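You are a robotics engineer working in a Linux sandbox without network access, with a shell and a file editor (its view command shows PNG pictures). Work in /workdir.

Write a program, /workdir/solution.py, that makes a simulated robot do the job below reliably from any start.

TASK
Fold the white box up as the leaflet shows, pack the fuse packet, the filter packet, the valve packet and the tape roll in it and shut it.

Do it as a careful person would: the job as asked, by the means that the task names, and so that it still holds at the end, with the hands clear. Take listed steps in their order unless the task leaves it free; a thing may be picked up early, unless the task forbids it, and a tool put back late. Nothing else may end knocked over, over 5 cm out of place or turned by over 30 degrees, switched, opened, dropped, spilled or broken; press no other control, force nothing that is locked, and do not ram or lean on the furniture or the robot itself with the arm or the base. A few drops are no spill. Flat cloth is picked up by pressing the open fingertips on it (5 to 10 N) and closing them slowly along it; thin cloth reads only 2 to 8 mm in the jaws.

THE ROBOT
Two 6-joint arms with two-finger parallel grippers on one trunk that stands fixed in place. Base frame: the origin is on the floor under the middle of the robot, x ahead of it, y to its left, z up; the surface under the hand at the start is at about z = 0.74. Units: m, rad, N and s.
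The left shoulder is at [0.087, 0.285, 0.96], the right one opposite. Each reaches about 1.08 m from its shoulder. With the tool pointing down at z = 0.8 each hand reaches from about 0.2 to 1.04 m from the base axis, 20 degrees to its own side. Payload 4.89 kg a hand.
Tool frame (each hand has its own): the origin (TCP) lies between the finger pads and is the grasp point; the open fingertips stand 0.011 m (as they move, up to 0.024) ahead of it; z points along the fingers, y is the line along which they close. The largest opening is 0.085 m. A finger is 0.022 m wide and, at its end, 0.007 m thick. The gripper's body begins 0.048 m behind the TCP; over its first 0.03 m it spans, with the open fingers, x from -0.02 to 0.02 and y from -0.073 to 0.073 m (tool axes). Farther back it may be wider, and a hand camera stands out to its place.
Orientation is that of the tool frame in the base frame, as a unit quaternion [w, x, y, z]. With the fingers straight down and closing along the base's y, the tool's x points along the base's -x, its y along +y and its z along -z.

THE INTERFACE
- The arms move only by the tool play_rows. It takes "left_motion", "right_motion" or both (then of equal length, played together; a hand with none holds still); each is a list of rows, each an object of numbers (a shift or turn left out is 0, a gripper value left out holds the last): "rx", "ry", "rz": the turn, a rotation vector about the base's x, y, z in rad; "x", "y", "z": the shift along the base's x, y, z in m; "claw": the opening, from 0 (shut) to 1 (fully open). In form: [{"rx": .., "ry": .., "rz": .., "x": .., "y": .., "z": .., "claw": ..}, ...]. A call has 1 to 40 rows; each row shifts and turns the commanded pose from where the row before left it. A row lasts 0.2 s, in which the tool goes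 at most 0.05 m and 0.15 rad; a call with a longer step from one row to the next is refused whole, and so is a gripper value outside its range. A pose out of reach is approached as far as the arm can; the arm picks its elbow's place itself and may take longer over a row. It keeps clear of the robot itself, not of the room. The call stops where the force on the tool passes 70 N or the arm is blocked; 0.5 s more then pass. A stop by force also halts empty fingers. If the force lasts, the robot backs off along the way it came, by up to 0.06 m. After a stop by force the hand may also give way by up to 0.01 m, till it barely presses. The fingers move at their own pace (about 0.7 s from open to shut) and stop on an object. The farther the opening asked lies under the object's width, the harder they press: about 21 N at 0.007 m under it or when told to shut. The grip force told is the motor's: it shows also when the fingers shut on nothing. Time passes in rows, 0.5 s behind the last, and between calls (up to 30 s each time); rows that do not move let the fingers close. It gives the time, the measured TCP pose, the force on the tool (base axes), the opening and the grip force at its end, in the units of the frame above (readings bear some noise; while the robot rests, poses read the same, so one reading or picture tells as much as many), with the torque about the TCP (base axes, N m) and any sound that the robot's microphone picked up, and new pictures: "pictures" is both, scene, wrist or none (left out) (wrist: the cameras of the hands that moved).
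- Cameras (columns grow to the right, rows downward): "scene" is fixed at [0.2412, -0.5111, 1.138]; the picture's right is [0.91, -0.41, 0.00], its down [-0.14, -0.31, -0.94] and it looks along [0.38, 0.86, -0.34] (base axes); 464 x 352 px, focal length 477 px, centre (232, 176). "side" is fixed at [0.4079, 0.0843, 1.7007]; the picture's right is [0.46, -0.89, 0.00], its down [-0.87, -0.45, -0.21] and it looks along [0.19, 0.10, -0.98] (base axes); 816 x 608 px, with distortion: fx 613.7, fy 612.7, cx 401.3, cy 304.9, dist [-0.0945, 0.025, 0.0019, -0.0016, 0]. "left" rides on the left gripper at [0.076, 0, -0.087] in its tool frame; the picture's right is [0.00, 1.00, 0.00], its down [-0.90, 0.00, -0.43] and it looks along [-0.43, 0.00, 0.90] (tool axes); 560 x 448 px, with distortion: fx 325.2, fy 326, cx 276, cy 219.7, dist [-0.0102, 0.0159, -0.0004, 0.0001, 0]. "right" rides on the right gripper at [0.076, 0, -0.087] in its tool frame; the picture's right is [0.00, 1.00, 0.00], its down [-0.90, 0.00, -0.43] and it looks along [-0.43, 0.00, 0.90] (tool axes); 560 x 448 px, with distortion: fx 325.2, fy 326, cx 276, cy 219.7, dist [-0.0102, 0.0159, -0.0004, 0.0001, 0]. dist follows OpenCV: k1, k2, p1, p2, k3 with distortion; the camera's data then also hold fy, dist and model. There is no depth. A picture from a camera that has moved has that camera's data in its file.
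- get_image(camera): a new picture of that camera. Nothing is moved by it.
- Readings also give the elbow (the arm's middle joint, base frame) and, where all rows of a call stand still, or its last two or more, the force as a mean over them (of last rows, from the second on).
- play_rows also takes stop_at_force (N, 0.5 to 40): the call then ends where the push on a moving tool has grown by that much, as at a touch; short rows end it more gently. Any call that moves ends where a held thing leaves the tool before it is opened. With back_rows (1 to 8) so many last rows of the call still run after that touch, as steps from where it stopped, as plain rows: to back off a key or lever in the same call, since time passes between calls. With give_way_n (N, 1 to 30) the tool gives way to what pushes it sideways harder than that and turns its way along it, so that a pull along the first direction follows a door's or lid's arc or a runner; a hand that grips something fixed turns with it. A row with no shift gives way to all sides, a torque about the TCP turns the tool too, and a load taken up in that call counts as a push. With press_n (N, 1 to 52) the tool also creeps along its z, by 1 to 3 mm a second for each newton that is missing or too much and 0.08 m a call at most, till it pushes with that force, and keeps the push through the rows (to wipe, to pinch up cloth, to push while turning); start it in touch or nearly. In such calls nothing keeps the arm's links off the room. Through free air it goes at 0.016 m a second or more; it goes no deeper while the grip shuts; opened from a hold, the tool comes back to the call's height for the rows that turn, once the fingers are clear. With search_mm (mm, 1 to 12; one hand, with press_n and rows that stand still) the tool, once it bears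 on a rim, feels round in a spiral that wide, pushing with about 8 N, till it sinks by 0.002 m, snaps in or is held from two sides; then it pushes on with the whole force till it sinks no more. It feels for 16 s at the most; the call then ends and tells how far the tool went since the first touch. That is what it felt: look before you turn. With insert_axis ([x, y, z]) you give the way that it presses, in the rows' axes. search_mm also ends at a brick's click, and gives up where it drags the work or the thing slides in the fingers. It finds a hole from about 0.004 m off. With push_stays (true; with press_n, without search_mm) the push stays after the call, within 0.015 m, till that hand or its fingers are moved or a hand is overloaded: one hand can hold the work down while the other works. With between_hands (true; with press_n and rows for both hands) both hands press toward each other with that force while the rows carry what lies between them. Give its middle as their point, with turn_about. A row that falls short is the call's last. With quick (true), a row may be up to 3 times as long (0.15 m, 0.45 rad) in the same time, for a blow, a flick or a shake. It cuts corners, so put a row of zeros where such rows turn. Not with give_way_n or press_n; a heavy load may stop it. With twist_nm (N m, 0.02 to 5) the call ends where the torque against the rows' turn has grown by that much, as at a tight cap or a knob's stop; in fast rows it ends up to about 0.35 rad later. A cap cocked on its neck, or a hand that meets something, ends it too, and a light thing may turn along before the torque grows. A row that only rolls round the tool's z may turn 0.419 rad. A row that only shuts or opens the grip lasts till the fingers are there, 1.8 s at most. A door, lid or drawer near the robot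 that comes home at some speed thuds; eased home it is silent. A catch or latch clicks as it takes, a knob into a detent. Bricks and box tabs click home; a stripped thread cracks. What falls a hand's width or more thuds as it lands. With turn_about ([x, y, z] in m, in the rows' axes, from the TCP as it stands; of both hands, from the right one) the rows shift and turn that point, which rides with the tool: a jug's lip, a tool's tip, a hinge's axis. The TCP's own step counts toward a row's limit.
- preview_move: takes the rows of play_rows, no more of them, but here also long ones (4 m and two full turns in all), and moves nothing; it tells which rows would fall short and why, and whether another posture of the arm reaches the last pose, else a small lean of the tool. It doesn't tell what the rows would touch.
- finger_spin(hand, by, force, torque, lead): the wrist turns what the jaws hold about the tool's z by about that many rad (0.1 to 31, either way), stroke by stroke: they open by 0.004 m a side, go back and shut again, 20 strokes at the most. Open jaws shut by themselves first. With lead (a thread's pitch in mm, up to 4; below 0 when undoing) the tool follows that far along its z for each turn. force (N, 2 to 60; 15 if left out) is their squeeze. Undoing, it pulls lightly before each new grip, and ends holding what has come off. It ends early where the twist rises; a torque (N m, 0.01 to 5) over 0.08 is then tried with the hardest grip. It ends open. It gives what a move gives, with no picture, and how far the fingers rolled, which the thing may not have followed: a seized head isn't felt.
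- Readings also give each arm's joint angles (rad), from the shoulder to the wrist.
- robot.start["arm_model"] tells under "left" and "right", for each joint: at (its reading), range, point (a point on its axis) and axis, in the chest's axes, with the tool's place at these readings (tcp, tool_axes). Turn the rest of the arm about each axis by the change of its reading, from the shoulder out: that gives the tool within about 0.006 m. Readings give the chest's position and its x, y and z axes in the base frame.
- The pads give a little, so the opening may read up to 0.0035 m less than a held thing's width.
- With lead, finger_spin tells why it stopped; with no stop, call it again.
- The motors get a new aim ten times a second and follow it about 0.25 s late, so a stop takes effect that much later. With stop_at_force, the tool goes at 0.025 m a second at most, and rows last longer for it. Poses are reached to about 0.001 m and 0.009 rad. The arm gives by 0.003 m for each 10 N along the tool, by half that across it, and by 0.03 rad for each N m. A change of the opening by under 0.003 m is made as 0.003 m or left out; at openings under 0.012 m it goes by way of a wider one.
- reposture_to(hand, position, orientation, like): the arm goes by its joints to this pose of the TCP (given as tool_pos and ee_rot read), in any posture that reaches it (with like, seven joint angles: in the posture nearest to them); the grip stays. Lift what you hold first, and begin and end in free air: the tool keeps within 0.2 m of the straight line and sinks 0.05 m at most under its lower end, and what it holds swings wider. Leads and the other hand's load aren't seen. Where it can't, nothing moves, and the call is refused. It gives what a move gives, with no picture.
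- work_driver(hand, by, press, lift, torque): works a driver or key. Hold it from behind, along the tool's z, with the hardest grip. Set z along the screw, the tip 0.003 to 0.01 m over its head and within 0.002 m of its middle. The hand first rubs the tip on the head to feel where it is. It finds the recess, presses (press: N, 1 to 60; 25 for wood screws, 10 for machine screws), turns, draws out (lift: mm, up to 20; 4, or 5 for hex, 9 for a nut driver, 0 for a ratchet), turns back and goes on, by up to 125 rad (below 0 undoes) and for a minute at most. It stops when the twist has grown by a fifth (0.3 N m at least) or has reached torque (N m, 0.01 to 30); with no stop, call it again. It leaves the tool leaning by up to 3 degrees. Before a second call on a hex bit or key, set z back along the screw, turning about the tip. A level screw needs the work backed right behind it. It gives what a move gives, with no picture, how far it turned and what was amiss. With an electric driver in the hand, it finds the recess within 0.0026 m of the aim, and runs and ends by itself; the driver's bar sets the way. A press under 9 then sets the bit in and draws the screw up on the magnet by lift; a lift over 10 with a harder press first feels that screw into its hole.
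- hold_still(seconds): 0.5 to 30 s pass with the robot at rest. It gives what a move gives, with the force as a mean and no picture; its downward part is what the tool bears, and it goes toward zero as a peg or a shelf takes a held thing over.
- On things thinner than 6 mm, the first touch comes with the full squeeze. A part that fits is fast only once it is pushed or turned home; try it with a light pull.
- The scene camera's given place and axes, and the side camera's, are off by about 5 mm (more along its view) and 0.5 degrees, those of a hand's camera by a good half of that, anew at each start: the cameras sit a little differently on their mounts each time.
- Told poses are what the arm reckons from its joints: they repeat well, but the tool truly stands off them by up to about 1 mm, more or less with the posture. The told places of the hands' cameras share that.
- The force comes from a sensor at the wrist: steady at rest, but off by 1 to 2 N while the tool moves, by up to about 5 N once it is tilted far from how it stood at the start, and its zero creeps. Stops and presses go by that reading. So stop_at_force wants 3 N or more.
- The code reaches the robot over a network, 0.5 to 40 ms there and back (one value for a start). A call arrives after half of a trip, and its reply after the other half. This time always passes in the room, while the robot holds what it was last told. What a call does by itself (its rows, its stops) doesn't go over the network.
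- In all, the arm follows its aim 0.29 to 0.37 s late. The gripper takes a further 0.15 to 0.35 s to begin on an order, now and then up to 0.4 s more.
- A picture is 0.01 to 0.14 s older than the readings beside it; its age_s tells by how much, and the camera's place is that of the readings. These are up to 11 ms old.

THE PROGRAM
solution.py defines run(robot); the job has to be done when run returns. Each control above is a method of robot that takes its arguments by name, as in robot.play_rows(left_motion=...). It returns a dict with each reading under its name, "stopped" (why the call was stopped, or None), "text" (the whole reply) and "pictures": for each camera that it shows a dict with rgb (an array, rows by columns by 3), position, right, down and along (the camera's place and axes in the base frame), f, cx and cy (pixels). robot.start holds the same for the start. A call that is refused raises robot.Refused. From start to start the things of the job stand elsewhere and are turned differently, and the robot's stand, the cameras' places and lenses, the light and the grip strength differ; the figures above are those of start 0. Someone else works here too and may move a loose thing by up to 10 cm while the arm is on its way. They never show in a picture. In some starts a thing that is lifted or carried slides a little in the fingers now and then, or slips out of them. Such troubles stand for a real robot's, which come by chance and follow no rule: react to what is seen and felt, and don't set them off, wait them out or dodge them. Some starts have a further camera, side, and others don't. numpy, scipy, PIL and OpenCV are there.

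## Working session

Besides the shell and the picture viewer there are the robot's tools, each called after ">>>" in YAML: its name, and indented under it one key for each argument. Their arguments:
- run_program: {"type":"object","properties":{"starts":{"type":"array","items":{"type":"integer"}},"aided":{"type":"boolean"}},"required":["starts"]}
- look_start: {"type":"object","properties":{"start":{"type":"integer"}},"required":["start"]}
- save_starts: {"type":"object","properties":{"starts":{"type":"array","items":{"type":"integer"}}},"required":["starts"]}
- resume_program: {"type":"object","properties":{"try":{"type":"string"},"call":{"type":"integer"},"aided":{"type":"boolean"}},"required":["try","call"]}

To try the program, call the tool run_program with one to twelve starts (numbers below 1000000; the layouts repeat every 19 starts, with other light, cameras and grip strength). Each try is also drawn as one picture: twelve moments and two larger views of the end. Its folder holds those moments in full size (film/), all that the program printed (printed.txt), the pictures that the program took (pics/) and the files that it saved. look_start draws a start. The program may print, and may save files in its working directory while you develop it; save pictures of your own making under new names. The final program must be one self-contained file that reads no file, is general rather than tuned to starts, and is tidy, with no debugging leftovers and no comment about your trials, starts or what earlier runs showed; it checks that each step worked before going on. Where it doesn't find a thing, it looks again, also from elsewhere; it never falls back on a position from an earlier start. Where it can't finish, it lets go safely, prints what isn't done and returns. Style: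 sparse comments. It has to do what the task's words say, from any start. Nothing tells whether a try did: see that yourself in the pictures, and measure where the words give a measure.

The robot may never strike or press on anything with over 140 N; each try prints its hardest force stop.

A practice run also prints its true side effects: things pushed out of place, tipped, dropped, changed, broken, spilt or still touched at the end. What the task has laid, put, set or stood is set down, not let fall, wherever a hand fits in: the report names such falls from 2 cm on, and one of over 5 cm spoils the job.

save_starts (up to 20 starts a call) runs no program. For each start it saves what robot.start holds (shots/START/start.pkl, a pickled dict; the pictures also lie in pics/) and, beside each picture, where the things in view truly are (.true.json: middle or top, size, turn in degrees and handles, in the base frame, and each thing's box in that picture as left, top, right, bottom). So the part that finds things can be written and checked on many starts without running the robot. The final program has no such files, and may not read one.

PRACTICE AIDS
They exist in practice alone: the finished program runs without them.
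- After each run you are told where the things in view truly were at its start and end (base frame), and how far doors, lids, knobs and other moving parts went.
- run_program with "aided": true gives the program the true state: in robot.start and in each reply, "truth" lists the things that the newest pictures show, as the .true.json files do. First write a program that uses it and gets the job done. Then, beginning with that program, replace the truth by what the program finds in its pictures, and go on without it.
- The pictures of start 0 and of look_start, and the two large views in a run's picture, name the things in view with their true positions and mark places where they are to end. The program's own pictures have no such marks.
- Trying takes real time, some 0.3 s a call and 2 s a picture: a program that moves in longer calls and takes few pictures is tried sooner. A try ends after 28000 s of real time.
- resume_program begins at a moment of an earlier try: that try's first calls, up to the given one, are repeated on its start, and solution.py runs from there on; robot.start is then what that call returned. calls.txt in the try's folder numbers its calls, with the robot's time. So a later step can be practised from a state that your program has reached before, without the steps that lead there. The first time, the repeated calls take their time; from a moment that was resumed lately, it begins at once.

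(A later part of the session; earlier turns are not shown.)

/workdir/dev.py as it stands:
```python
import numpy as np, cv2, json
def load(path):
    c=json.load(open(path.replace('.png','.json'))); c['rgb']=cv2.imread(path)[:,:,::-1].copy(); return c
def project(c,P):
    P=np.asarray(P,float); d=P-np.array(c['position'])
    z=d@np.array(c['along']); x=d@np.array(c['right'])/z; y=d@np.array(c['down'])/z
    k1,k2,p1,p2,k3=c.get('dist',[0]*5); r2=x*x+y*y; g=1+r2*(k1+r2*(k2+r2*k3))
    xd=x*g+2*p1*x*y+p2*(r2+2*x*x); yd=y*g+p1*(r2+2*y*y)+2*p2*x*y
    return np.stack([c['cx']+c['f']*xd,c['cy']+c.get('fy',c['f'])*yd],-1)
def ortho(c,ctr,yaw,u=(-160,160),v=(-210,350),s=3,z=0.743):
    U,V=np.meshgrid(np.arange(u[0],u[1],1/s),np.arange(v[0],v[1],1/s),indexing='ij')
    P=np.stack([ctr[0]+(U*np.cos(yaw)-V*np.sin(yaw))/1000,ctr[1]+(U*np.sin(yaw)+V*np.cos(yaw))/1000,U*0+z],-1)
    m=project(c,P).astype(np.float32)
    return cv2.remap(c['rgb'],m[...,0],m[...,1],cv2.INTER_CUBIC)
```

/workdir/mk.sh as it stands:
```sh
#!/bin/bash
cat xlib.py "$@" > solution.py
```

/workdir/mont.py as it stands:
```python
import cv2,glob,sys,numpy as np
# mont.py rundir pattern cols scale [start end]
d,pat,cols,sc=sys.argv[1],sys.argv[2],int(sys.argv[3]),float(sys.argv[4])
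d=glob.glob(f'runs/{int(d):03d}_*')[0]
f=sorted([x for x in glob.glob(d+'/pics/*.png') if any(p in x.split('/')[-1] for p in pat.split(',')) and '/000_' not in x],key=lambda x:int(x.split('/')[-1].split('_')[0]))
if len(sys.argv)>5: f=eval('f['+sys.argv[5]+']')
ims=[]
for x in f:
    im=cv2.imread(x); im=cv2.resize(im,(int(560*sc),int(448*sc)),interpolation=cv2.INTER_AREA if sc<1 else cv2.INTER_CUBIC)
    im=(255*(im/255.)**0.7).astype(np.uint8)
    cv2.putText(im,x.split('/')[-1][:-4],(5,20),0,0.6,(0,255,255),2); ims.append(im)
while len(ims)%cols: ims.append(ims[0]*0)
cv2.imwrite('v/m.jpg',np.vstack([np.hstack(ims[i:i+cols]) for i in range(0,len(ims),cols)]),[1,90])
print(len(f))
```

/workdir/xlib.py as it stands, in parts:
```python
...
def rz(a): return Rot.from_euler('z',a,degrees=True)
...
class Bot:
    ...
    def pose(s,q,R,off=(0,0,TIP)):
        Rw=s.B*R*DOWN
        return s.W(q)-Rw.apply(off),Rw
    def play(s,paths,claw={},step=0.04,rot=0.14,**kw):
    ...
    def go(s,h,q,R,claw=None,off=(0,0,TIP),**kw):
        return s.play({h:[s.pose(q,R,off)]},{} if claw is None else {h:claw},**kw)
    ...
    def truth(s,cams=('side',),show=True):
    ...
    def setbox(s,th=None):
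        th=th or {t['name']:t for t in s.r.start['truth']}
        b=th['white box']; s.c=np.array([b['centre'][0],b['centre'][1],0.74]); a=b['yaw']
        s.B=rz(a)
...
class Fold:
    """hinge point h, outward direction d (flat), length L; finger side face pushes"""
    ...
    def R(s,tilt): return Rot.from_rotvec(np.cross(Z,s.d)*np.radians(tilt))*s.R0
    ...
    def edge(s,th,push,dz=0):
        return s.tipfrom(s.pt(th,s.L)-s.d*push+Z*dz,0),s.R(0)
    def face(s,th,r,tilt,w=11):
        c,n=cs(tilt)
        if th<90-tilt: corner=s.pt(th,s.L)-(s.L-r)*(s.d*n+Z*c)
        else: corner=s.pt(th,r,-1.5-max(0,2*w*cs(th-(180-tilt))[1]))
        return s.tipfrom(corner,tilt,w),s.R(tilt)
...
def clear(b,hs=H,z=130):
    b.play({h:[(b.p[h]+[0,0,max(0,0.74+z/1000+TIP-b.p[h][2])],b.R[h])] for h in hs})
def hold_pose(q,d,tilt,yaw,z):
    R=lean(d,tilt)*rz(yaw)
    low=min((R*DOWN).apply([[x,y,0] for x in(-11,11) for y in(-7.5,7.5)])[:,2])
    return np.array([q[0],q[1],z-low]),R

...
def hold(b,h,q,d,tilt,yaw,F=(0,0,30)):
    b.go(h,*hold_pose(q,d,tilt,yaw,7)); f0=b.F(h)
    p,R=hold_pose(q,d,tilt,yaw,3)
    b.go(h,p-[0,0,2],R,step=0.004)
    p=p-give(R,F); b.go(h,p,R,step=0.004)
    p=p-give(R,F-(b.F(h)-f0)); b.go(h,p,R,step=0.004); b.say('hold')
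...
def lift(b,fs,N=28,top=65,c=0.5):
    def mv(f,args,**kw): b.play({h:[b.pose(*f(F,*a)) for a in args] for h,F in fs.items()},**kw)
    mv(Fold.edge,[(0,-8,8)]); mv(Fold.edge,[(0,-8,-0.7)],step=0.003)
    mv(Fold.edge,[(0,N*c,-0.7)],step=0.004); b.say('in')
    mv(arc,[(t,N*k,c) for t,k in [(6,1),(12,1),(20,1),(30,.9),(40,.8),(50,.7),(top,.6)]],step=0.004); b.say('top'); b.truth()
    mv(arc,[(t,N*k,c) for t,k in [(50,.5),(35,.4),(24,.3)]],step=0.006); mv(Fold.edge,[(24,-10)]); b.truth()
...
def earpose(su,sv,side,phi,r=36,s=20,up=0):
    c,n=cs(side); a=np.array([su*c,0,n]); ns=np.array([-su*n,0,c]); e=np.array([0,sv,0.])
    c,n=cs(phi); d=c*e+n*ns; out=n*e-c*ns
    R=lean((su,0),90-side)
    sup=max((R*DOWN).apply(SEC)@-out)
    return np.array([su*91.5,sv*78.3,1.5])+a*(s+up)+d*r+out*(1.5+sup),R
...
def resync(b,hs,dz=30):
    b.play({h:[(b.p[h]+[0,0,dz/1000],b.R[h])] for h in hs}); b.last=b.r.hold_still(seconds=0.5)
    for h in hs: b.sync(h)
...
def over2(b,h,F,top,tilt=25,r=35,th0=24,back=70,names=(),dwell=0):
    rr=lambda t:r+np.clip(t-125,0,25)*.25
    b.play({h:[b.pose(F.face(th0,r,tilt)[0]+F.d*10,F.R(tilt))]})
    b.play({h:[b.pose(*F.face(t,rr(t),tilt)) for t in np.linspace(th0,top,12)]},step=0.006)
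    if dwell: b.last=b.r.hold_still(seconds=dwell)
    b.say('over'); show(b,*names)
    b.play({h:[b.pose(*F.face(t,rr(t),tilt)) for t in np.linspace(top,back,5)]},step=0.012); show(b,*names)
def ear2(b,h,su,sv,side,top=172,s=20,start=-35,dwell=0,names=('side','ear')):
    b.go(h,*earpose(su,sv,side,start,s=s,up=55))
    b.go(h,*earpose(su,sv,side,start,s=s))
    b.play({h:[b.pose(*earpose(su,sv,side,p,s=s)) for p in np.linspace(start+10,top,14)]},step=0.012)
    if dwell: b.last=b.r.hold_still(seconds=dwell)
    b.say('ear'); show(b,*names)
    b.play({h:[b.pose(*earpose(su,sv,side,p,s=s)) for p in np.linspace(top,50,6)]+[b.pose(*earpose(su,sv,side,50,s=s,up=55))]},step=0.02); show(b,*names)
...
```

```bash
cd /workdir; cat runs/025_start0/printed.txt | cut -c1-230 | head -8; tail -3 runs/025_start0/calls.txt
```

```text
           t=327.4 L tip[ 59.3 -76.6  73.9] F[-0.1  1.5  0.9] o0.0 R tip[  0.9 -78.5  15.4] F[ 0.5 -0.9  5. ] o9.2
58         t=329.8 L tip[ 59.5 -76.7  60.6] F[-1.1  1.7 11. ] o0.0 R tip[  0.9 -78.5  15.4] F[ 1.2 -1.   4.1] o9.2
   box (array([0., 0., 1.]), 5.0, 0) {'inner wall': 119.2, 'wall top': 60.3, 'front wall': 90.5, 'back wall': -0.0}
55         t=330.9 L tip[ 59.6 -76.8  60.4] F[-2.7  2.3 17.6] o0.0 R tip[  0.9 -78.5  15.4] F[ 1.7 -1.   3.7] o9.2
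   box (array([0., 0., 2.]), 5.0, 0) {'inner wall': 119.1, 'wall top': 60.4, 'front wall': 90.5, 'back wall': -0.1}
52         t=331.9 L tip[ 59.6 -76.9  60.3] F[-4.1  2.9 26. ] o0.0 R tip[  0.9 -78.5  15.3] F[ 1.7 -1.8  3.5] o9.2
   box (array([0., 0., 2.]), 5.0, 0) {'inner wall': 118.7, 'wall top': 60.8, 'front wall': 90.5, 'back wall': -0.2}
49         t=333.0 L tip[ 59.8 -76.9  60.2] F[-6.5  1.6 34.5] o0.0 R tip[  1.1 -78.5  15.3] F[ 2.9 -1.2  3.5] o9.2
214 337.9 s get_image
215 340.2 s play_rows
216 340.2 s get_image
```

```bash
cd /workdir
python3 mont.py 25 right,side 3 1 '-3:'
```

```text
3
```

View /workdir/v/m.jpg

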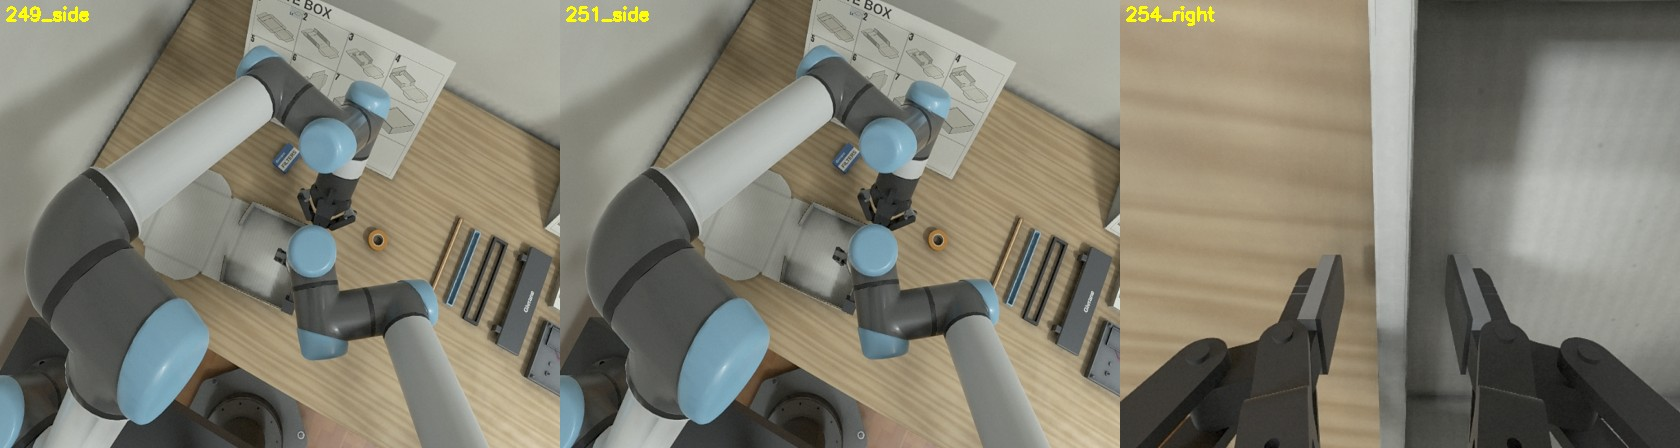

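```bash
cd /workdir; cat > e5.py <<'EOF'
def run(robot):
    b=Bot(robot); b.setbox(b.truth(show=False)); b.B=rz(5.3)
    b.go('right',(0,-77.7,90),rz(0)); b.go('right',(0,-77.7,90),rz(0),claw=0)
    b.play({'right':[b.pose(*hold_pose((0,-35),(0,-1),28,0,90))],'left':[b.pose(*earpose(1,1,90,45,up=70))]})
    hold(b,'right',(0,-35),(0,-1),28,0,F=(0,0,15))
    ear2(b,'left',1,1,90,top=158,s=12,start=45,dwell=5,names=('back ear',))
    clear(b,['left'],z=90)
    ear2(b,'left',-1,1,90,top=158,s=12,start=45,dwell=5,names=('back ear',))
    clear(b,z=110)
    S={'left':Fold((87,217),(1,0),40,0),'right':Fold((-87,217),(-1,0),40,0)}
    b.play({h:[b.pose(*F.edge(0,-8,110))] for h,F in S.items()})
    lift(b,S)
    clear(b,z=70)
    for h,o,su in (('right','left',-1),('left','right',1)):
        F=S[h]
        b.play({o:[b.pose(*hold_pose((-su*20,217),(-su,0),25,0,70))],h:[b.pose(F.face(24,28,25)[0]+F.d*10+Z*50,F.R(25))]})
        hold(b,o,(-su*20,217),(-su,0),25,0,F=(0,0,22))
        over2(b,h,F,175,r=26,names=('wing','lid'),dwell=5)
        clear(b,z=75)
    I=Fold((0,282.6),(0,1),39.4,-90)
    b.play({'right':[b.pose(*hold_pose((0,175),(0,-1),25,0,90))],'left':[b.pose(*I.edge(0,-8,90))]})
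    hold(b,'right',(0,175),(0,-1),25,0,F=(0,-5,48))
    lift(b,{'left':I},N=20,top=70,c=0.6)
    over2(b,'left',I,178,r=26,names=('flap','lid'),dwell=5)
    clear(b,z=90); b.truth(); robot.get_image(camera='left')
EOF
./mk.sh e5.py
```

```text
(no output)
```

>>> resume_program:
  try: "025_start0"
  call: 216
  aided: true

```text
start 0: the program ran to its end; ended at 466 s after 80 calls; force stops 0; side effects: none; picture: runs/026_start0/film.png
truly, at the start (base frame, m): white box middle [0.522, 0.152, 0.741], turned 6.0 degrees; fuse packet middle [0.692, 0.445, 0.748], turned 167.0 degrees; white box inside top [0.522, 0.154, 0.743], turned 6.0 degrees; filter packet middle [0.735, 0.221, 0.749], turned -12.0 degrees; valve packet middle [0.734, 0.082, 0.749], turned -7.0 degrees; tape roll middle [0.668, -0.051, 0.748], turned -104.0 degrees; white box inner wall middle [0.538, -0.007, 0.741], turned to 0.0 degrees (shut 90.0, open 0.0); white box wall top middle [0.535, 0.02, 0.741], turned to -0.0 degrees (shut 90.0, open 0.0); white box lid middle [0.502, 0.357, 0.741], turned to 0.0 degrees (shut 90.0, open 0.0); white box front wall middle [0.532, 0.047, 0.741], turned to -0.0 degrees (shut 90.0, open 0.0); white box lid flap middle [0.493, 0.453, 0.741], turned to 0.0 degrees (shut 90.0, open 0.0); white box right lid wing middle [0.607, 0.371, 0.741], turned to 0.0 degrees (shut 90.0, open 0.0); white box back wall middle [0.512, 0.257, 0.741], turned to -0.0 degrees (shut 90.0, open 0.0); white box left lid wing middle [0.397, 0.35, 0.741], turned to 0.0 degrees (shut 90.0, open 0.0); white box right front ear middle [0.647, 0.056, 0.741], turned to -0.0 degrees (shut 90.0, open 0.0); white box left front ear middle [0.417, 0.034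, 0.741], turned to -0.0 degrees (shut 90.0, open 0.0)
truly, at the end (base frame, m): white box middle [0.519, 0.152, 0.742], turned 5.0 degrees; fuse packet middle [0.692, 0.445, 0.748], turned 167.0 degrees; filter packet middle [0.735, 0.221, 0.749], turned -12.0 degrees; valve packet middle [0.734, 0.082, 0.749], turned -7.0 degrees; tape roll middle [0.668, -0.051, 0.748], turned -104.0 degrees; white box lid flap middle [0.491, 0.453, 0.742], turned to 0.1 degrees (shut 90.0, open 0.0); white box lid middle [0.499, 0.357, 0.741], turned to 0.0 degrees (shut 90.0, open 0.0); white box left lid wing middle [0.396, 0.351, 0.749], turned to 24.2 degrees (shut 90.0, open 0.0); white box right lid wing middle [0.603, 0.37, 0.749], turned to 24.4 degrees (shut 90.0, open 0.0); white box back wall middle [0.509, 0.257, 0.742], turned to -0.0 degrees (shut 90.0, open 0.0); white box left back ear middle [0.448, 0.222, 0.765], turned to 93.1 degrees (shut 90.0, open 0.0); white box right back ear middle [0.575, 0.235, 0.765], turned to 91.9 degrees (shut 90.0, open 0.0); white box left side middle [0.428, 0.143, 0.766], turned to 91.2 degrees (shut 90.0, open 0.0); white box right side middle [0.609, 0.16, 0.766], turned to 91.2 degrees (shut 90.0, open 0.0); white box wall top middle [0.526, 0.074, 0.79], turned to 87.7 degrees (shut 90.0, open 0.0); white box inner wall middle [0.526, 0.077, 0.766], turned to 91.4 degrees (shut 90.0, open 0.0)
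truly, parts that move: white box inner wall turns from 90 (shut) to 0 (open) degrees: 0 at the start, 0 to 119.2 on the way, 91.4 at the end; white box wall top turns from 90 (shut) to 0 (open) degrees: -0 at the start, -0 to 89.2 on the way, 87.7 at the end; white box lid turns from 90 (shut) to 0 (open) degrees: 0 at the start, 0 to 0.2 on the way, 0 at the end; white box front wall turns from 90 (shut) to 0 (open) degrees: -0 at the start, -0 to 90.5 on the way, 89.4 at the end; white box lid flap turns from 90 (shut) to 0 (open) degrees: 0 at the start, 0 to 0.1 on the way, 0.1 at the end; white box right lid wing turns from 90 (shut) to 0 (open) degrees: 0 at the start, 0 to 64.3 on the way, 24.4 at the end; white box back wall turns from 90 (shut) to 0 (open) degrees: -0 at the start, -1.3 to 0.2 on the way, -0 at the end; white box left lid wing turns from 90 (shut) to 0 (open) degrees: 0 at the start, 0 to 64.8 on the way, 24.2 at the end
 tip[134.  218.5 123.7] F[-0.3  0.7  0.6] o0.0 R tip[-26.5 218.2  47.1] F[-0.5 -0.1  0.3] o0.0
over       t=430.2 L tip[ 60.8 217.8  81.5] F[0.1 0.1 0.8] o0.0 R tip[-26.5 218.2  47.2] F[-0.3 -0.6  0.1] o0.0
   box (array([-0.1, -1. ,  2. ]), 5.0, 0) {'lid': 0.0, 'left lid wing': 24.2, 'right lid wing': 24.4, 'lid flap': 0.1}
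   box (array([-0.1, -1. ,  2. ]), 5.0, 0) {'lid': 0.0, 'left lid wing': 24.2, 'right lid wing': 24.4, 'lid flap': 0.1}
hold       t=441.8 L tip[ -4.5 342.  163.1] F[ 0.8 -0.6 -0.1] o0.0 R tip[ -2.7 171.5  28.8] F[ 0.1 -0.1  2.1] o0.0
in         t=445.9 L tip[ -4.6 321.7  72.1] F[-0.   0.6 -0.2] o0.0 R tip[ -2.6 171.7  28.8] F[0.2 0.2 2.1] o0.0
top        t=449.3 L tip[ -4.7 306.7 108.4] F[-0.1  0.4  0.1] o0.0 R tip[ -2.6 171.7  28.8] F[0.6 0.6 2.2] o0.0
   box (array([-0.1, -1. ,  2. ]), 5.0, 0) {'left back ear': 93.1, 'right back ear': 91.9, 'left lid wing': 24.2, 'right lid wing': 24.4, 'left side': 91.2, 'right side': 91.2, 'inner wall': 91.4}
   box (array([-0.1, -1. ,  2. ]), 5.0, 0) {'left back ear': 93.1, 'right back ear': 91.9, 'left lid wing': 24.2, 'right lid wing': 24.4, 'left side': 91.2, 'right side': 91.2, 'inner wall': 91.4}
   >> the left forearm leant on something, up to 37 N | stops so far: 1 | stopped in row 4 (left hand): the arm was blocked (forearm on something outside); the commanded pose is now the measured one
   >> the left forearm leant on something, up to 59 N | hardest press of base, trunk or arm so far: 58 N | stops so far: 2 | stopped in row 3 (left hand): the arm was blocked (forearm on something outside); the commanded pose is now the measured one
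over       t=460.7 L tip[ -5.6 319.9  75.9] F[-0.5  1.  -0.4] o0.0 R tip[ -2.6 171.7  28.8] F[0.7 0.2 1.9] o0.0
   box (array([-0.1, -1. ,  2. ]), 5.0, 0) {'lid': 0.0, 'lid flap': 0.1, 'left lid wing': 24.2, 'right lid wing': 24.4}
   >> the left forearm leant on something, up to 69 N | hardest press of base, trunk or arm so far: 68 N | stops so far: 3 | stopped in row 13 (left hand): the arm was blocked (forearm on something outside); the commanded pose is now the measured one
   box (array([-0.1, -1. ,  2. ]), 5.0, 0) {'lid flap': 0.1, 'lid': 0.0, 'left lid wing': 24.2, 'right lid wing': 24.4}
   >> hardest press of base, trunk or arm so far: 68 N | stops so far: 3
   box (array([-0.1, -1. ,  2. ]), 5.0, 0) {'left lid wing': 24.2, 'right lid wing': 24.4, 'right back ear': 91.9, 'left back ear': 93.1, 'left side': 91.2, 'right side': 91.2, 'wall top': 87.7}
```

```bash
cd /workdir; cat runs/026_start0/printed.txt | cut -c1-260 | head -40; tail -3 runs/026_start0/calls.txt
```

```text
hold       t=348.0 L tip[ 76.6 115.1  91.6] F[-0.2 -0.1 -0.3] o0.0 R tip[  0.5 -36.7  22.4] F[ 0.4  2.3 47.3] o0.0
ear        t=359.7 L tip[64.3 50.8 12.9] F[-0.3  0.3  0.1] o0.0 R tip[  0.4 -36.3  22.5] F[-0.5  0.3 46.9] o0.0
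   box (array([0., 0., 3.]), 5.0, 1) {'right back ear': 156.5, 'left back ear': 77.0}
   box (array([0., 0., 3.]), 5.0, 1) {'right back ear': 91.9}
ear        t=374.4 L tip[-64.7  51.2  13.1] F[ 1.1  0.3 -0.6] o0.0 R tip[  0.5 -36.4  22.5] F[-0.2  0.2 47. ] o0.0
   box (array([0., 0., 2.]), 5.0, 1) {'left back ear': 158.6, 'right back ear': 91.9}
   box (array([0., 0., 2.]), 5.0, 1) {'left back ear': 93.2}
in         t=386.4 L tip[136.4 219.    4.4] F[37.1  0.4  0.7] o0.0 R tip[-139.   218.8    0.4] F[-35.6  -3.    8.7] o0.0
top        t=389.8 L tip[115.5 219.2  36.5] F[9.3 1.3 7.7] o0.0 R tip[-116.4  218.9   36.4] F[-8.2 -1.   8.6] o0.0
   box (array([-1.1, -0.9,  2. ]), 5.0, 0) {'right lid wing': 64.3, 'left lid wing': 64.8, 'right back ear': 91.9, 'left back ear': 93.1, 'right side': 91.2, 'left side': 91.2, 'right front ear': 89.6, 'left front ear': 89.6}
   box (array([-0.1, -1. ,  2. ]), 5.0, 0) {'right lid wing': 24.4, 'left lid wing': 24.2, 'right back ear': 91.9, 'left back ear': 93.1, 'right side': 91.2, 'left side': 91.2, 'right front ear': 89.6, 'left front ear': 89.6}
   >> right hand out of reach, approached as far as the arm can: row 4 (row 4: the arm would meet the other arm; short by 0.003 m and 0.07 rad)
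   >> left hand out of reach, approached as far as the arm can: row 1 (row 1: the arm would meet the other arm; short by 0.024 m and 0.0 rad)
   >> left hand out of reach, approached as far as the arm can: row 2 (row 2: the arm would meet the other arm; short by 0.003 m and 0.0 rad)
   >> left hand out of reach, approached as far as the arm can: row 1 (row 1: the arm would meet the other arm; short by 0.004 m and 0.0 rad)
hold       t=398.7 L tip[ 19.5 218.3  65.6] F[-0.3  1.   0.5] o0.0 R tip[-140.3  217.4   53.5] F[-0.3 -0.4  0.2] o0.0
   >> right hand out of reach, approached as far as the arm can: row 1 (row 1: the arm would meet the other arm; short by 0.026 m and 0.0 rad)
over       t=410.0 L tip[ 19.5 218.3  65.6] F[-0.6  1.   0.8] o0.0 R tip[-68.3 217.8  63.3] F[-0.5  0.2 -0.1] o0.0
   box (array([-0.1, -1. ,  2. ]), 5.0, 0) {'left lid wing': 24.2, 'lid': 0.0, 'right lid wing': 24.4, 'lid flap': 0.1}
   box (array([-0.1, -1. ,  2. ]), 5.0, 0) {'left lid wing': 24.2, 'lid': 0.0, 'right lid wing': 24.4, 'lid flap': 0.1}
hold       t=418.6 L tip[134.  218.5 123.7] F[-0.3  0.7  0.6] o0.0 R tip[-26.5 218.2  47.1] F[-0.5 -0.1  0.3] o0.0
over       t=430.2 L tip[ 60.8 217.8  81.5] F[0.1 0.1 0.8] o0.0 R tip[-26.5 218.2  47.2] F[-0.3 -0.6  0.1] o0.0
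   box (array([-0.1, -1. ,  2. ]), 5.0, 0) {'lid': 0.0, 'left lid wing': 24.2, 'right lid wing': 24.4, 'lid flap': 0.1}
   box (array([-0.1, -1. ,  2. ]), 5.0, 0) {'lid': 0.0, 'left lid wing': 24.2, 'right lid wing': 24.4, 'lid flap': 0.1}
hold       t=441.8 L tip[ -4.5 342.  163.1] F[ 0.8 -0.6 -0.1] o0.0 R tip[ -2.7 171.5  28.8] F[ 0.1 -0.1  2.1] o0.0
in         t=445.9 L tip[ -4.6 321.7  72.1] F[-0.   0.6 -0.2] o0.0 R tip[ -2.6 171.7  28.8] F[0.2 0.2 2.1] o0.0
top        t=449.3 L tip[ -4.7 306.7 108.4] F[-0.1  0.4  0.1] o0.0 R tip[ -2.6 171.7  28.8] F[0.6 0.6 2.2] o0.0
   box (array([-0.1, -1. ,  2. ]), 5.0, 0) {'left back ear': 93.1, 'right back ear': 91.9, 'left lid wing': 24.2, 'right lid wing': 24.4, 'left side': 91.2, 'right side': 91.2, 'inner wall': 91.4}
   box (array([-0.1, -1. ,  2. ]), 5.0, 0) {'left back ear': 93.1, 'right back ear': 91.9, 'left lid wing': 24.2, 'right lid wing': 24.4, 'left side': 91.2, 'right side': 91.2, 'inner wall': 91.4}
   >> the left forearm leant on something, up to 37 N | stops so far: 1 | stopped in row 4 (left hand): the arm was blocked (forearm on something outside); the commanded pose is now the measured one
   >> the left forearm leant on something, up to 59 N | hardest press of base, trunk or arm so far: 58 N | stops so far: 2 | stopped in row 3 (left hand): the arm was blocked (forearm on something outside); the commanded pose is now the measured one
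over       t=460.7 L tip[ -5.6 319.9  75.9] F[-0.5  1.  -0.4] o0.0 R tip[ -2.6 171.7  28.8] F[0.7 0.2 1.9] o0.0
   box (array([-0.1, -1. ,  2. ]), 5.0, 0) {'lid': 0.0, 'lid flap': 0.1, 'left lid wing': 24.2, 'right lid wing': 24.4}
   >> the left forearm leant on something, up to 69 N | hardest press of base, trunk or arm so far: 68 N | stops so far: 3 | stopped in row 13 (left hand): the arm was blocked (forearm on something outside); the commanded pose is now the measured one
   box (array([-0.1, -1. ,  2. ]), 5.0, 0) {'lid flap': 0.1, 'lid': 0.0, 'left lid wing': 24.2, 'right lid wing': 24.4}
   >> hardest press of base, trunk or arm so far: 68 N | stops so far: 3
   box (array([-0.1, -1. ,  2. ]), 5.0, 0) {'left lid wing': 24.2, 'right lid wing': 24.4, 'right back ear': 91.9, 'left back ear': 93.1, 'left side': 91.2, 'right side': 91.2, 'wall top': 87.7}
294 465.8 s play_rows
295 465.8 s get_image
296 465.9 s get_image
```

```bash
cd /workdir
cat > top.py <<'EOF'
import pickle,numpy as np,cv2,json,sys
from dev import *
ims=[]
for s in eval(sys.argv[1]):
    st=pickle.load(open(f'shots/{s}/start.pkl','rb'))
    X,Y=np.meshgrid(np.arange(1.0,0.1,-0.0028),np.arange(0.8,-0.7,-0.0028),indexing='ij')
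    P=np.stack([X,Y,X*0+0.74],-1); out=np.zeros(X.shape+(3,),np.uint8)
    for n in ('scene','left','right','side'):
        if n not in st['pictures']: continue
        c=st['pictures'][n]; m=project(c,P).astype(np.float32); d=P-np.array(c['position']); z=d@np.array(c['along'])
        h,w=c['rgb'].shape[:2]; r=np.hypot(d@np.array(c['right']),d@np.array(c['down']))/z
        ok=(m[...,0]>0)&(m[...,0]<w-1)&(m[...,1]>0)&(m[...,1]<h-1)&(z>0)&(r<1.2)
        out[ok]=cv2.remap(c['rgb'],m[...,0],m[...,1],cv2.INTER_LINEAR)[ok]
    out=(255*(out/255.)**0.7).astype(np.uint8)[:,:,::-1].copy()
    for x in (0.2,0.4,0.6,0.8): cv2.line(out,(0,int((1-x)/.0028)),(600,int((1-x)/.0028)),(0,255,255),1) if 0 else [cv2.circle(out,(int((0.8-y)/.0028),int((1-x)/.0028)),2,(0,255,255) if y else (0,0,255),-1) for y in (-.6,-.4,-.2,0,.2,.4,.6)]
    cv2.putText(out,str(s),(5,20),0,0.7,(0,255,255),2); ims.append(out)
while len(ims)%3: ims.append(ims[0]*0)
cv2.imwrite('v/m.jpg',np.vstack([np.hstack(ims[i:i+3]) for i in range(0,len(ims),3)]),[1,88])
EOF
python3 top.py 'range(9)'
```

```text
(no output)
```

View /workdir/v/m.jpg

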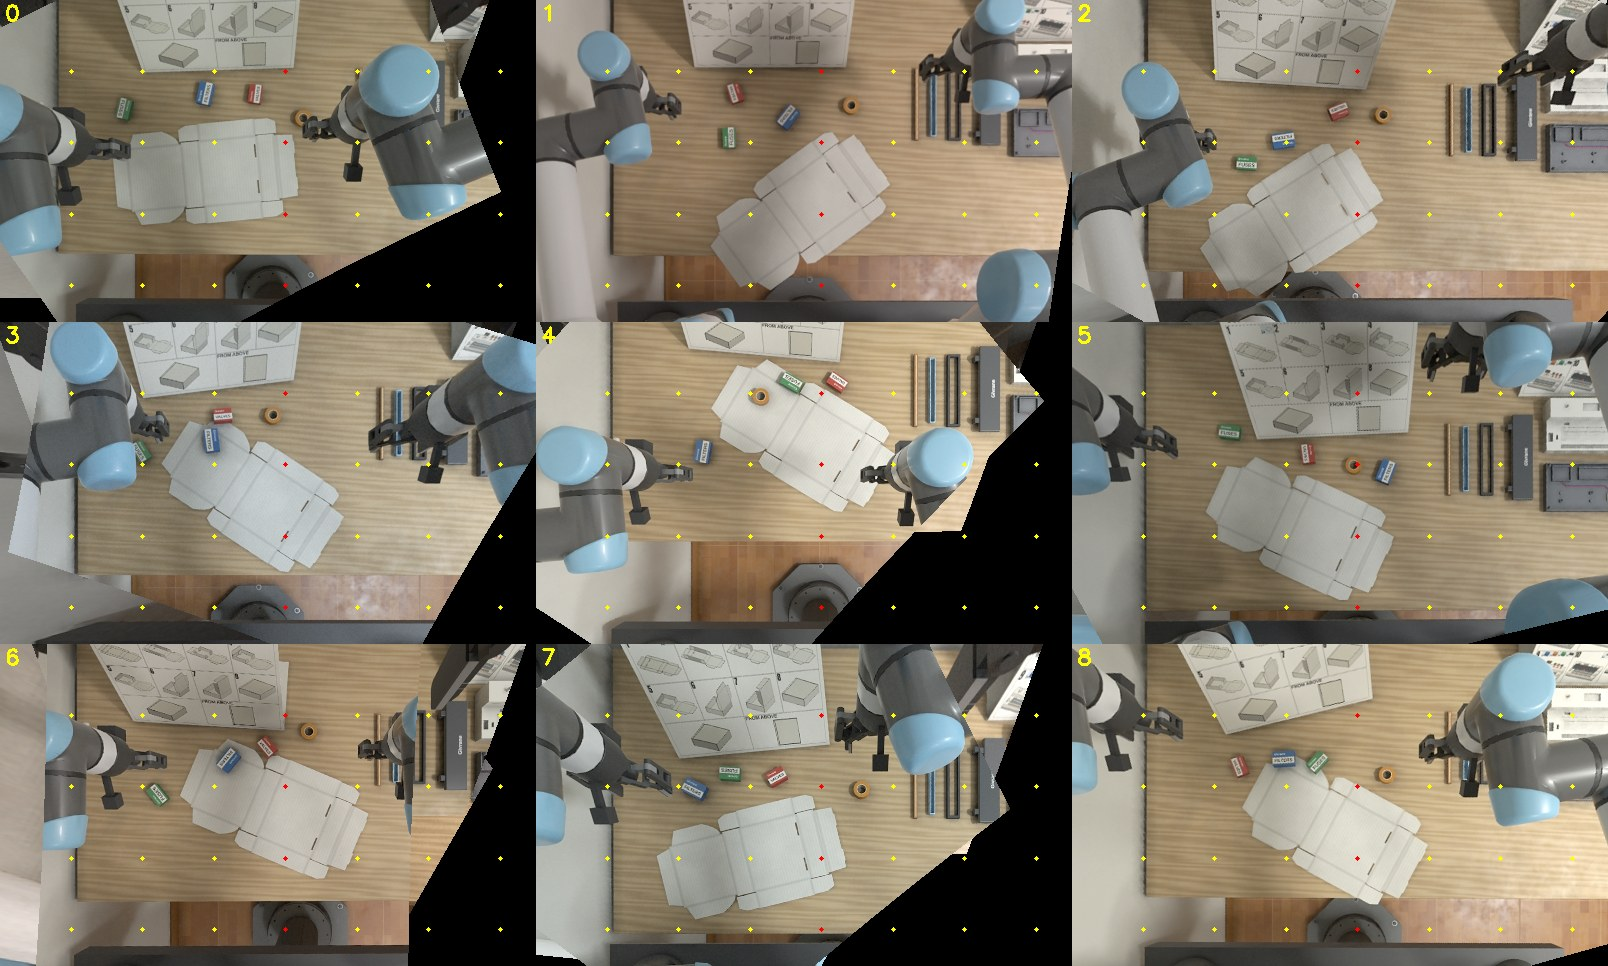

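```bash
cd /workdir; python3 top.py 'range(9,19)'; python3 -c "
import pickle,json
st=pickle.load(open('shots/0/start.pkl','rb')); print(json.dumps(st['arm_model'])); print(st.keys())
for s in range(19):
    st=pickle.load(open(f'shots/{s}/start.pkl','rb')); print(s,list(st['pictures']),st['left_tool_pos'],st['right_tool_pos'],st['left_ee_rot'],st['right_ee_rot'],st['chest position'] if 'chest position' in st else '', st['pictures']['scene']['position'])
"
```

```text
{"left": {"at": [-0.1974, -0.1124, 0.0, 1.88164, 1.76907, 1.57115, -0.19583], "range": [[-2.96706, 2.96706], [-1.65806, 1.95477], [0.0, 0.0], [0.03491, 2.86234], [-1.15192, 4.76475], [-2.96706, 2.96706], [-3.05433, 3.05433]], "point": [[0.06, 0.42, 0.0], [0.0871, 0.2847, 0.0], [0.0871, 0.2847, 0.0], [0.0146, 0.4038, 0.4223], [0.3915, 0.4792, 0.345], [0.4164, 0.3546, 0.345], [0.5144, 0.3743, 0.245]], "axis": [[0.0, 0.0, -1.0], [-0.1962, 0.9806, 0.0], [0.0, 0.0, 0.0], [-0.1962, 0.9806, 0.0], [0.1962, -0.9806, 0.0], [0.9806, 0.1962, -0.0003], [0.0003, -0.0003, 1.0]], "slides": [false, false, false, false, false, false, false], "tcp": [0.5144, 0.3743, 0.1029], "tool_axes": [[-1.0, -0.0016, 0.0003], [-0.0016, 1.0, 0.0003], [-0.0003, 0.0003, -1.0]]}, "right": {"at": [0.38135, 0.24766, 0.0, 1.53484, 1.78285, 1.57097, 0.38118], "range": [[-2.96706, 2.96706], [-1.65806, 1.95477], [0.0, 0.0], [0.03491, 2.86234], [-1.15192, 4.76475], [-2.96706, 2.96706], [-3.05433, 3.05433]], "point": [[0.06, -0.42, 0.0], [0.0086, -0.2919, 0.0], [0.0086, -0.2919, 0.0], [0.1541, -0.3747, 0.412], [0.5098, -0.2321, 0.3296], [0.4625, -0.1142, 0.3296], [0.5554, -0.077, 0.2297]], "axis": [[0.0, 0.0, 1.0], [-0.3723, 0.9281, 0.0], [0.0, 0.0, 0.0], [-0.3723, 0.9281, 0.0], [0.3723, -0.9281, 0.0], [-0.9281, -0.3723, -0.0003], [0.0003, 0.0, -1.0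]], "slides": [false, false, false, false, false, false, false], "tcp": [0.5554, -0.077, 0.0876], "tool_axes": [[-1.0, -0.0003, -0.0003], [-0.0003, 1.0, 0.0], [0.0003, 0.0, -1.0]]}}
dict_keys(['stopped', 'text', 'clock', 'left_tool_pos', 'left_ee_rot', 'left_contact_force', 'left_ft_torque', 'left_opening', 'left_grasp_force', 'left_joint angles', 'left_elbow', 'right_tool_pos', 'right_ee_rot', 'right_contact_force', 'right_ft_torque', 'right_opening', 'right_grasp_force', 'right_joint angles', 'right_elbow', 'chest position', 'chest axes', 'pictures', 'arm_model'])
0 ['scene', 'right', 'left', 'side'] [0.5144, 0.3743, 1.0632] [0.5555, -0.0768, 1.0475] [0.0, -0.001, 1.0, 0.0] [0.0, 0.0, 1.0, 0.0] [0.0001, -0.0001, 0.9598] [ 0.2412 -0.5111  1.138 ]
1 ['scene', 'right', 'left', 'side'] [0.5766, 0.3956, 1.0657] [0.6884, -0.2617, 0.9853] [0.001, -0.001, 1.0, 0.0] [0.0, 0.0, 1.0, 0.0] [0.0, -0.0, 0.9599] [ 0.3607 -0.791   1.0399]
2 ['scene', 'right', 'left', 'side'] [0.5059, 0.4438, 0.9962] [0.6531, -0.2821, 0.9964] [0.0, 0.0, 1.0, 0.0] [0.001, 0.0, 1.0, 0.0] [0.0002, 0.0001, 0.96] [ 0.6442 -0.8126  1.1322]
3 ['scene', 'right', 'left', 'side'] [0.5757, 0.3615, 0.9995] [0.5404, -0.1482, 1.0491] [0.001, 0.0, 1.0, 0.0] [0.0, 0.0, 1.0, 0.0] [0.0001, -0.0001, 0.96] [ 0.5098 -0.6365  1.203 ]
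4 ['scene', 'right', 'left', 'side'] [0.5436, 0.3322, 0.9921] [0.5412, -0.1451, 0.997] [-0.001, 0.0, 1.0, -0.001] [0.0, -0.001, 1.0, 0.0] [0.0002, -0.0, 0.9597] [ 0.0632 -0.4806  1.1507]
5 ['scene', 'right', 'left', 'side'] [0.5286, 0.4254, 0.9827] [0.6618, -0.2048, 1.0367] [-0.001, 0.001, 1.0, 0.0] [0.0, 0.001, 1.0, 0.0] [0.0002, -0.0001, 0.9601] [ 0.1087 -0.6759  1.0636]
6 ['scene', 'right', 'left', 'side'] [0.6345, 0.2848, 0.9889] [0.6496, -0.2434, 1.0106] [0.0, 0.0, 1.0, 0.0] [0.0, 0.0, 1.0, 0.0] [0.0001, 0.0, 0.96] [ 0.0064 -0.9244  1.344 ]
7 ['scene', 'right', 'left', 'side'] [0.465, 0.3129, 1.0538] [0.5471, -0.1219, 1.0538] [0.0, 0.0, 1.0, 0.0] [0.0, 0.0, 1.0, 0.0] [-0.0, 0.0, 0.96] [ 0.0614 -0.5476  1.1586]
8 ['scene', 'right', 'left', 'side'] [0.6269, 0.3841, 1.0652] [0.5919, -0.1878, 1.0466] [-0.002, -0.001, 1.0, -0.001] [0.0, -0.001, 1.0, 0.0] [0.0001, 0.0001, 0.9602] [ 0.3591 -0.6912  1.1989]
9 ['scene', 'right', 'left', 'side'] [0.3956, 0.4487, 1.0692] [0.47, 0.0607, 1.009] [0.0, 0.0, 1.0, 0.0] [-0.001, 0.0, 1.0, 0.0] [-0.0, 0.0, 0.9601] [ 0.249  -0.5182  1.1744]
10 ['scene', 'right', 'left', 'side'] [0.5165, 0.3633, 1.075] [0.5558, -0.0739, 1.0684] [0.001, 0.0, 1.0, 0.0] [0.0, 0.0, 1.0, 0.0] [0.0001, -0.0001, 0.9599] [ 0.3537 -0.6438  1.0565]
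11 ['scene', 'right', 'left', 'side'] [0.6631, 0.369, 1.0116] [0.5933, -0.1977, 1.0122] [0.0, 0.0, 1.0, 0.0] [0.0, 0.0, 1.0, 0.0] [0.0, 0.0002, 0.9598] [ 0.3275 -0.5945  1.1771]
12 ['scene', 'right', 'left', 'side'] [0.5813, 0.3936, 1.077] [0.6623, -0.1604, 0.9936] [0.0, 0.0, 1.0, 0.0] [0.0, 0.0, 1.0, 0.001] [-0.0, 0.0001, 0.96] [ 0.7016 -0.6214  1.0726]
13 ['scene', 'right', 'left', 'side'] [0.5561, 0.3917, 1.0114] [0.5518, -0.0986, 1.0278] [0.0, 0.0, 1.0, 0.0] [0.0, 0.0, 1.0, 0.001] [0.0, -0.0001, 0.9601] [ 0.0477 -0.8929  1.2324]
14 ['scene', 'right', 'left', 'side'] [0.4578, 0.3236, 1.0447] [0.5598, -0.0028, 1.0291] [0.0, 0.0, 1.0, 0.0] [0.0, -0.001, 1.0, -0.001] [0.0001, 0.0001, 0.9598] [ 0.204  -0.5598  1.119 ]
15 ['scene', 'right', 'left', 'side'] [0.4127, 0.529, 0.9976] [0.5572, 0.063, 1.0252] [-0.001, 0.0, 1.0, 0.0] [0.001, 0.0, 1.0, 0.0] [-0.0001, -0.0001, 0.9599] [-0.0236 -0.7531  1.3882]
16 ['scene', 'right', 'left', 'side'] [0.6152, 0.4246, 1.0104] [0.5587, -0.0461, 1.0685] [0.0, 0.0, 1.0, 0.0] [0.0, 0.0, 1.0, 0.0] [0.0001, -0.0, 0.9602] [-0.0035 -0.8058  1.357 ]
17 ['scene', 'right', 'left', 'side'] [0.5902, 0.4523, 1.0602] [0.643, -0.1517, 0.9727] [0.0, -0.001, 1.0, 0.0] [0.001, -0.001, 1.0, 0.001] [0.0001, 0.0001, 0.9599] [ 0.3224 -0.6129  1.1449]
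18 ['scene', 'right', 'left', 'side'] [0.5458, 0.3131, 1.0409] [0.5501, -0.1088, 1.0676] [0.0, 0.0, 1.0, 0.0] [0.001, 0.0, 1.0, 0.0] [0.0002, 0.0001, 0.9599] [ 0.3173 -0.7104  1.2368]
```

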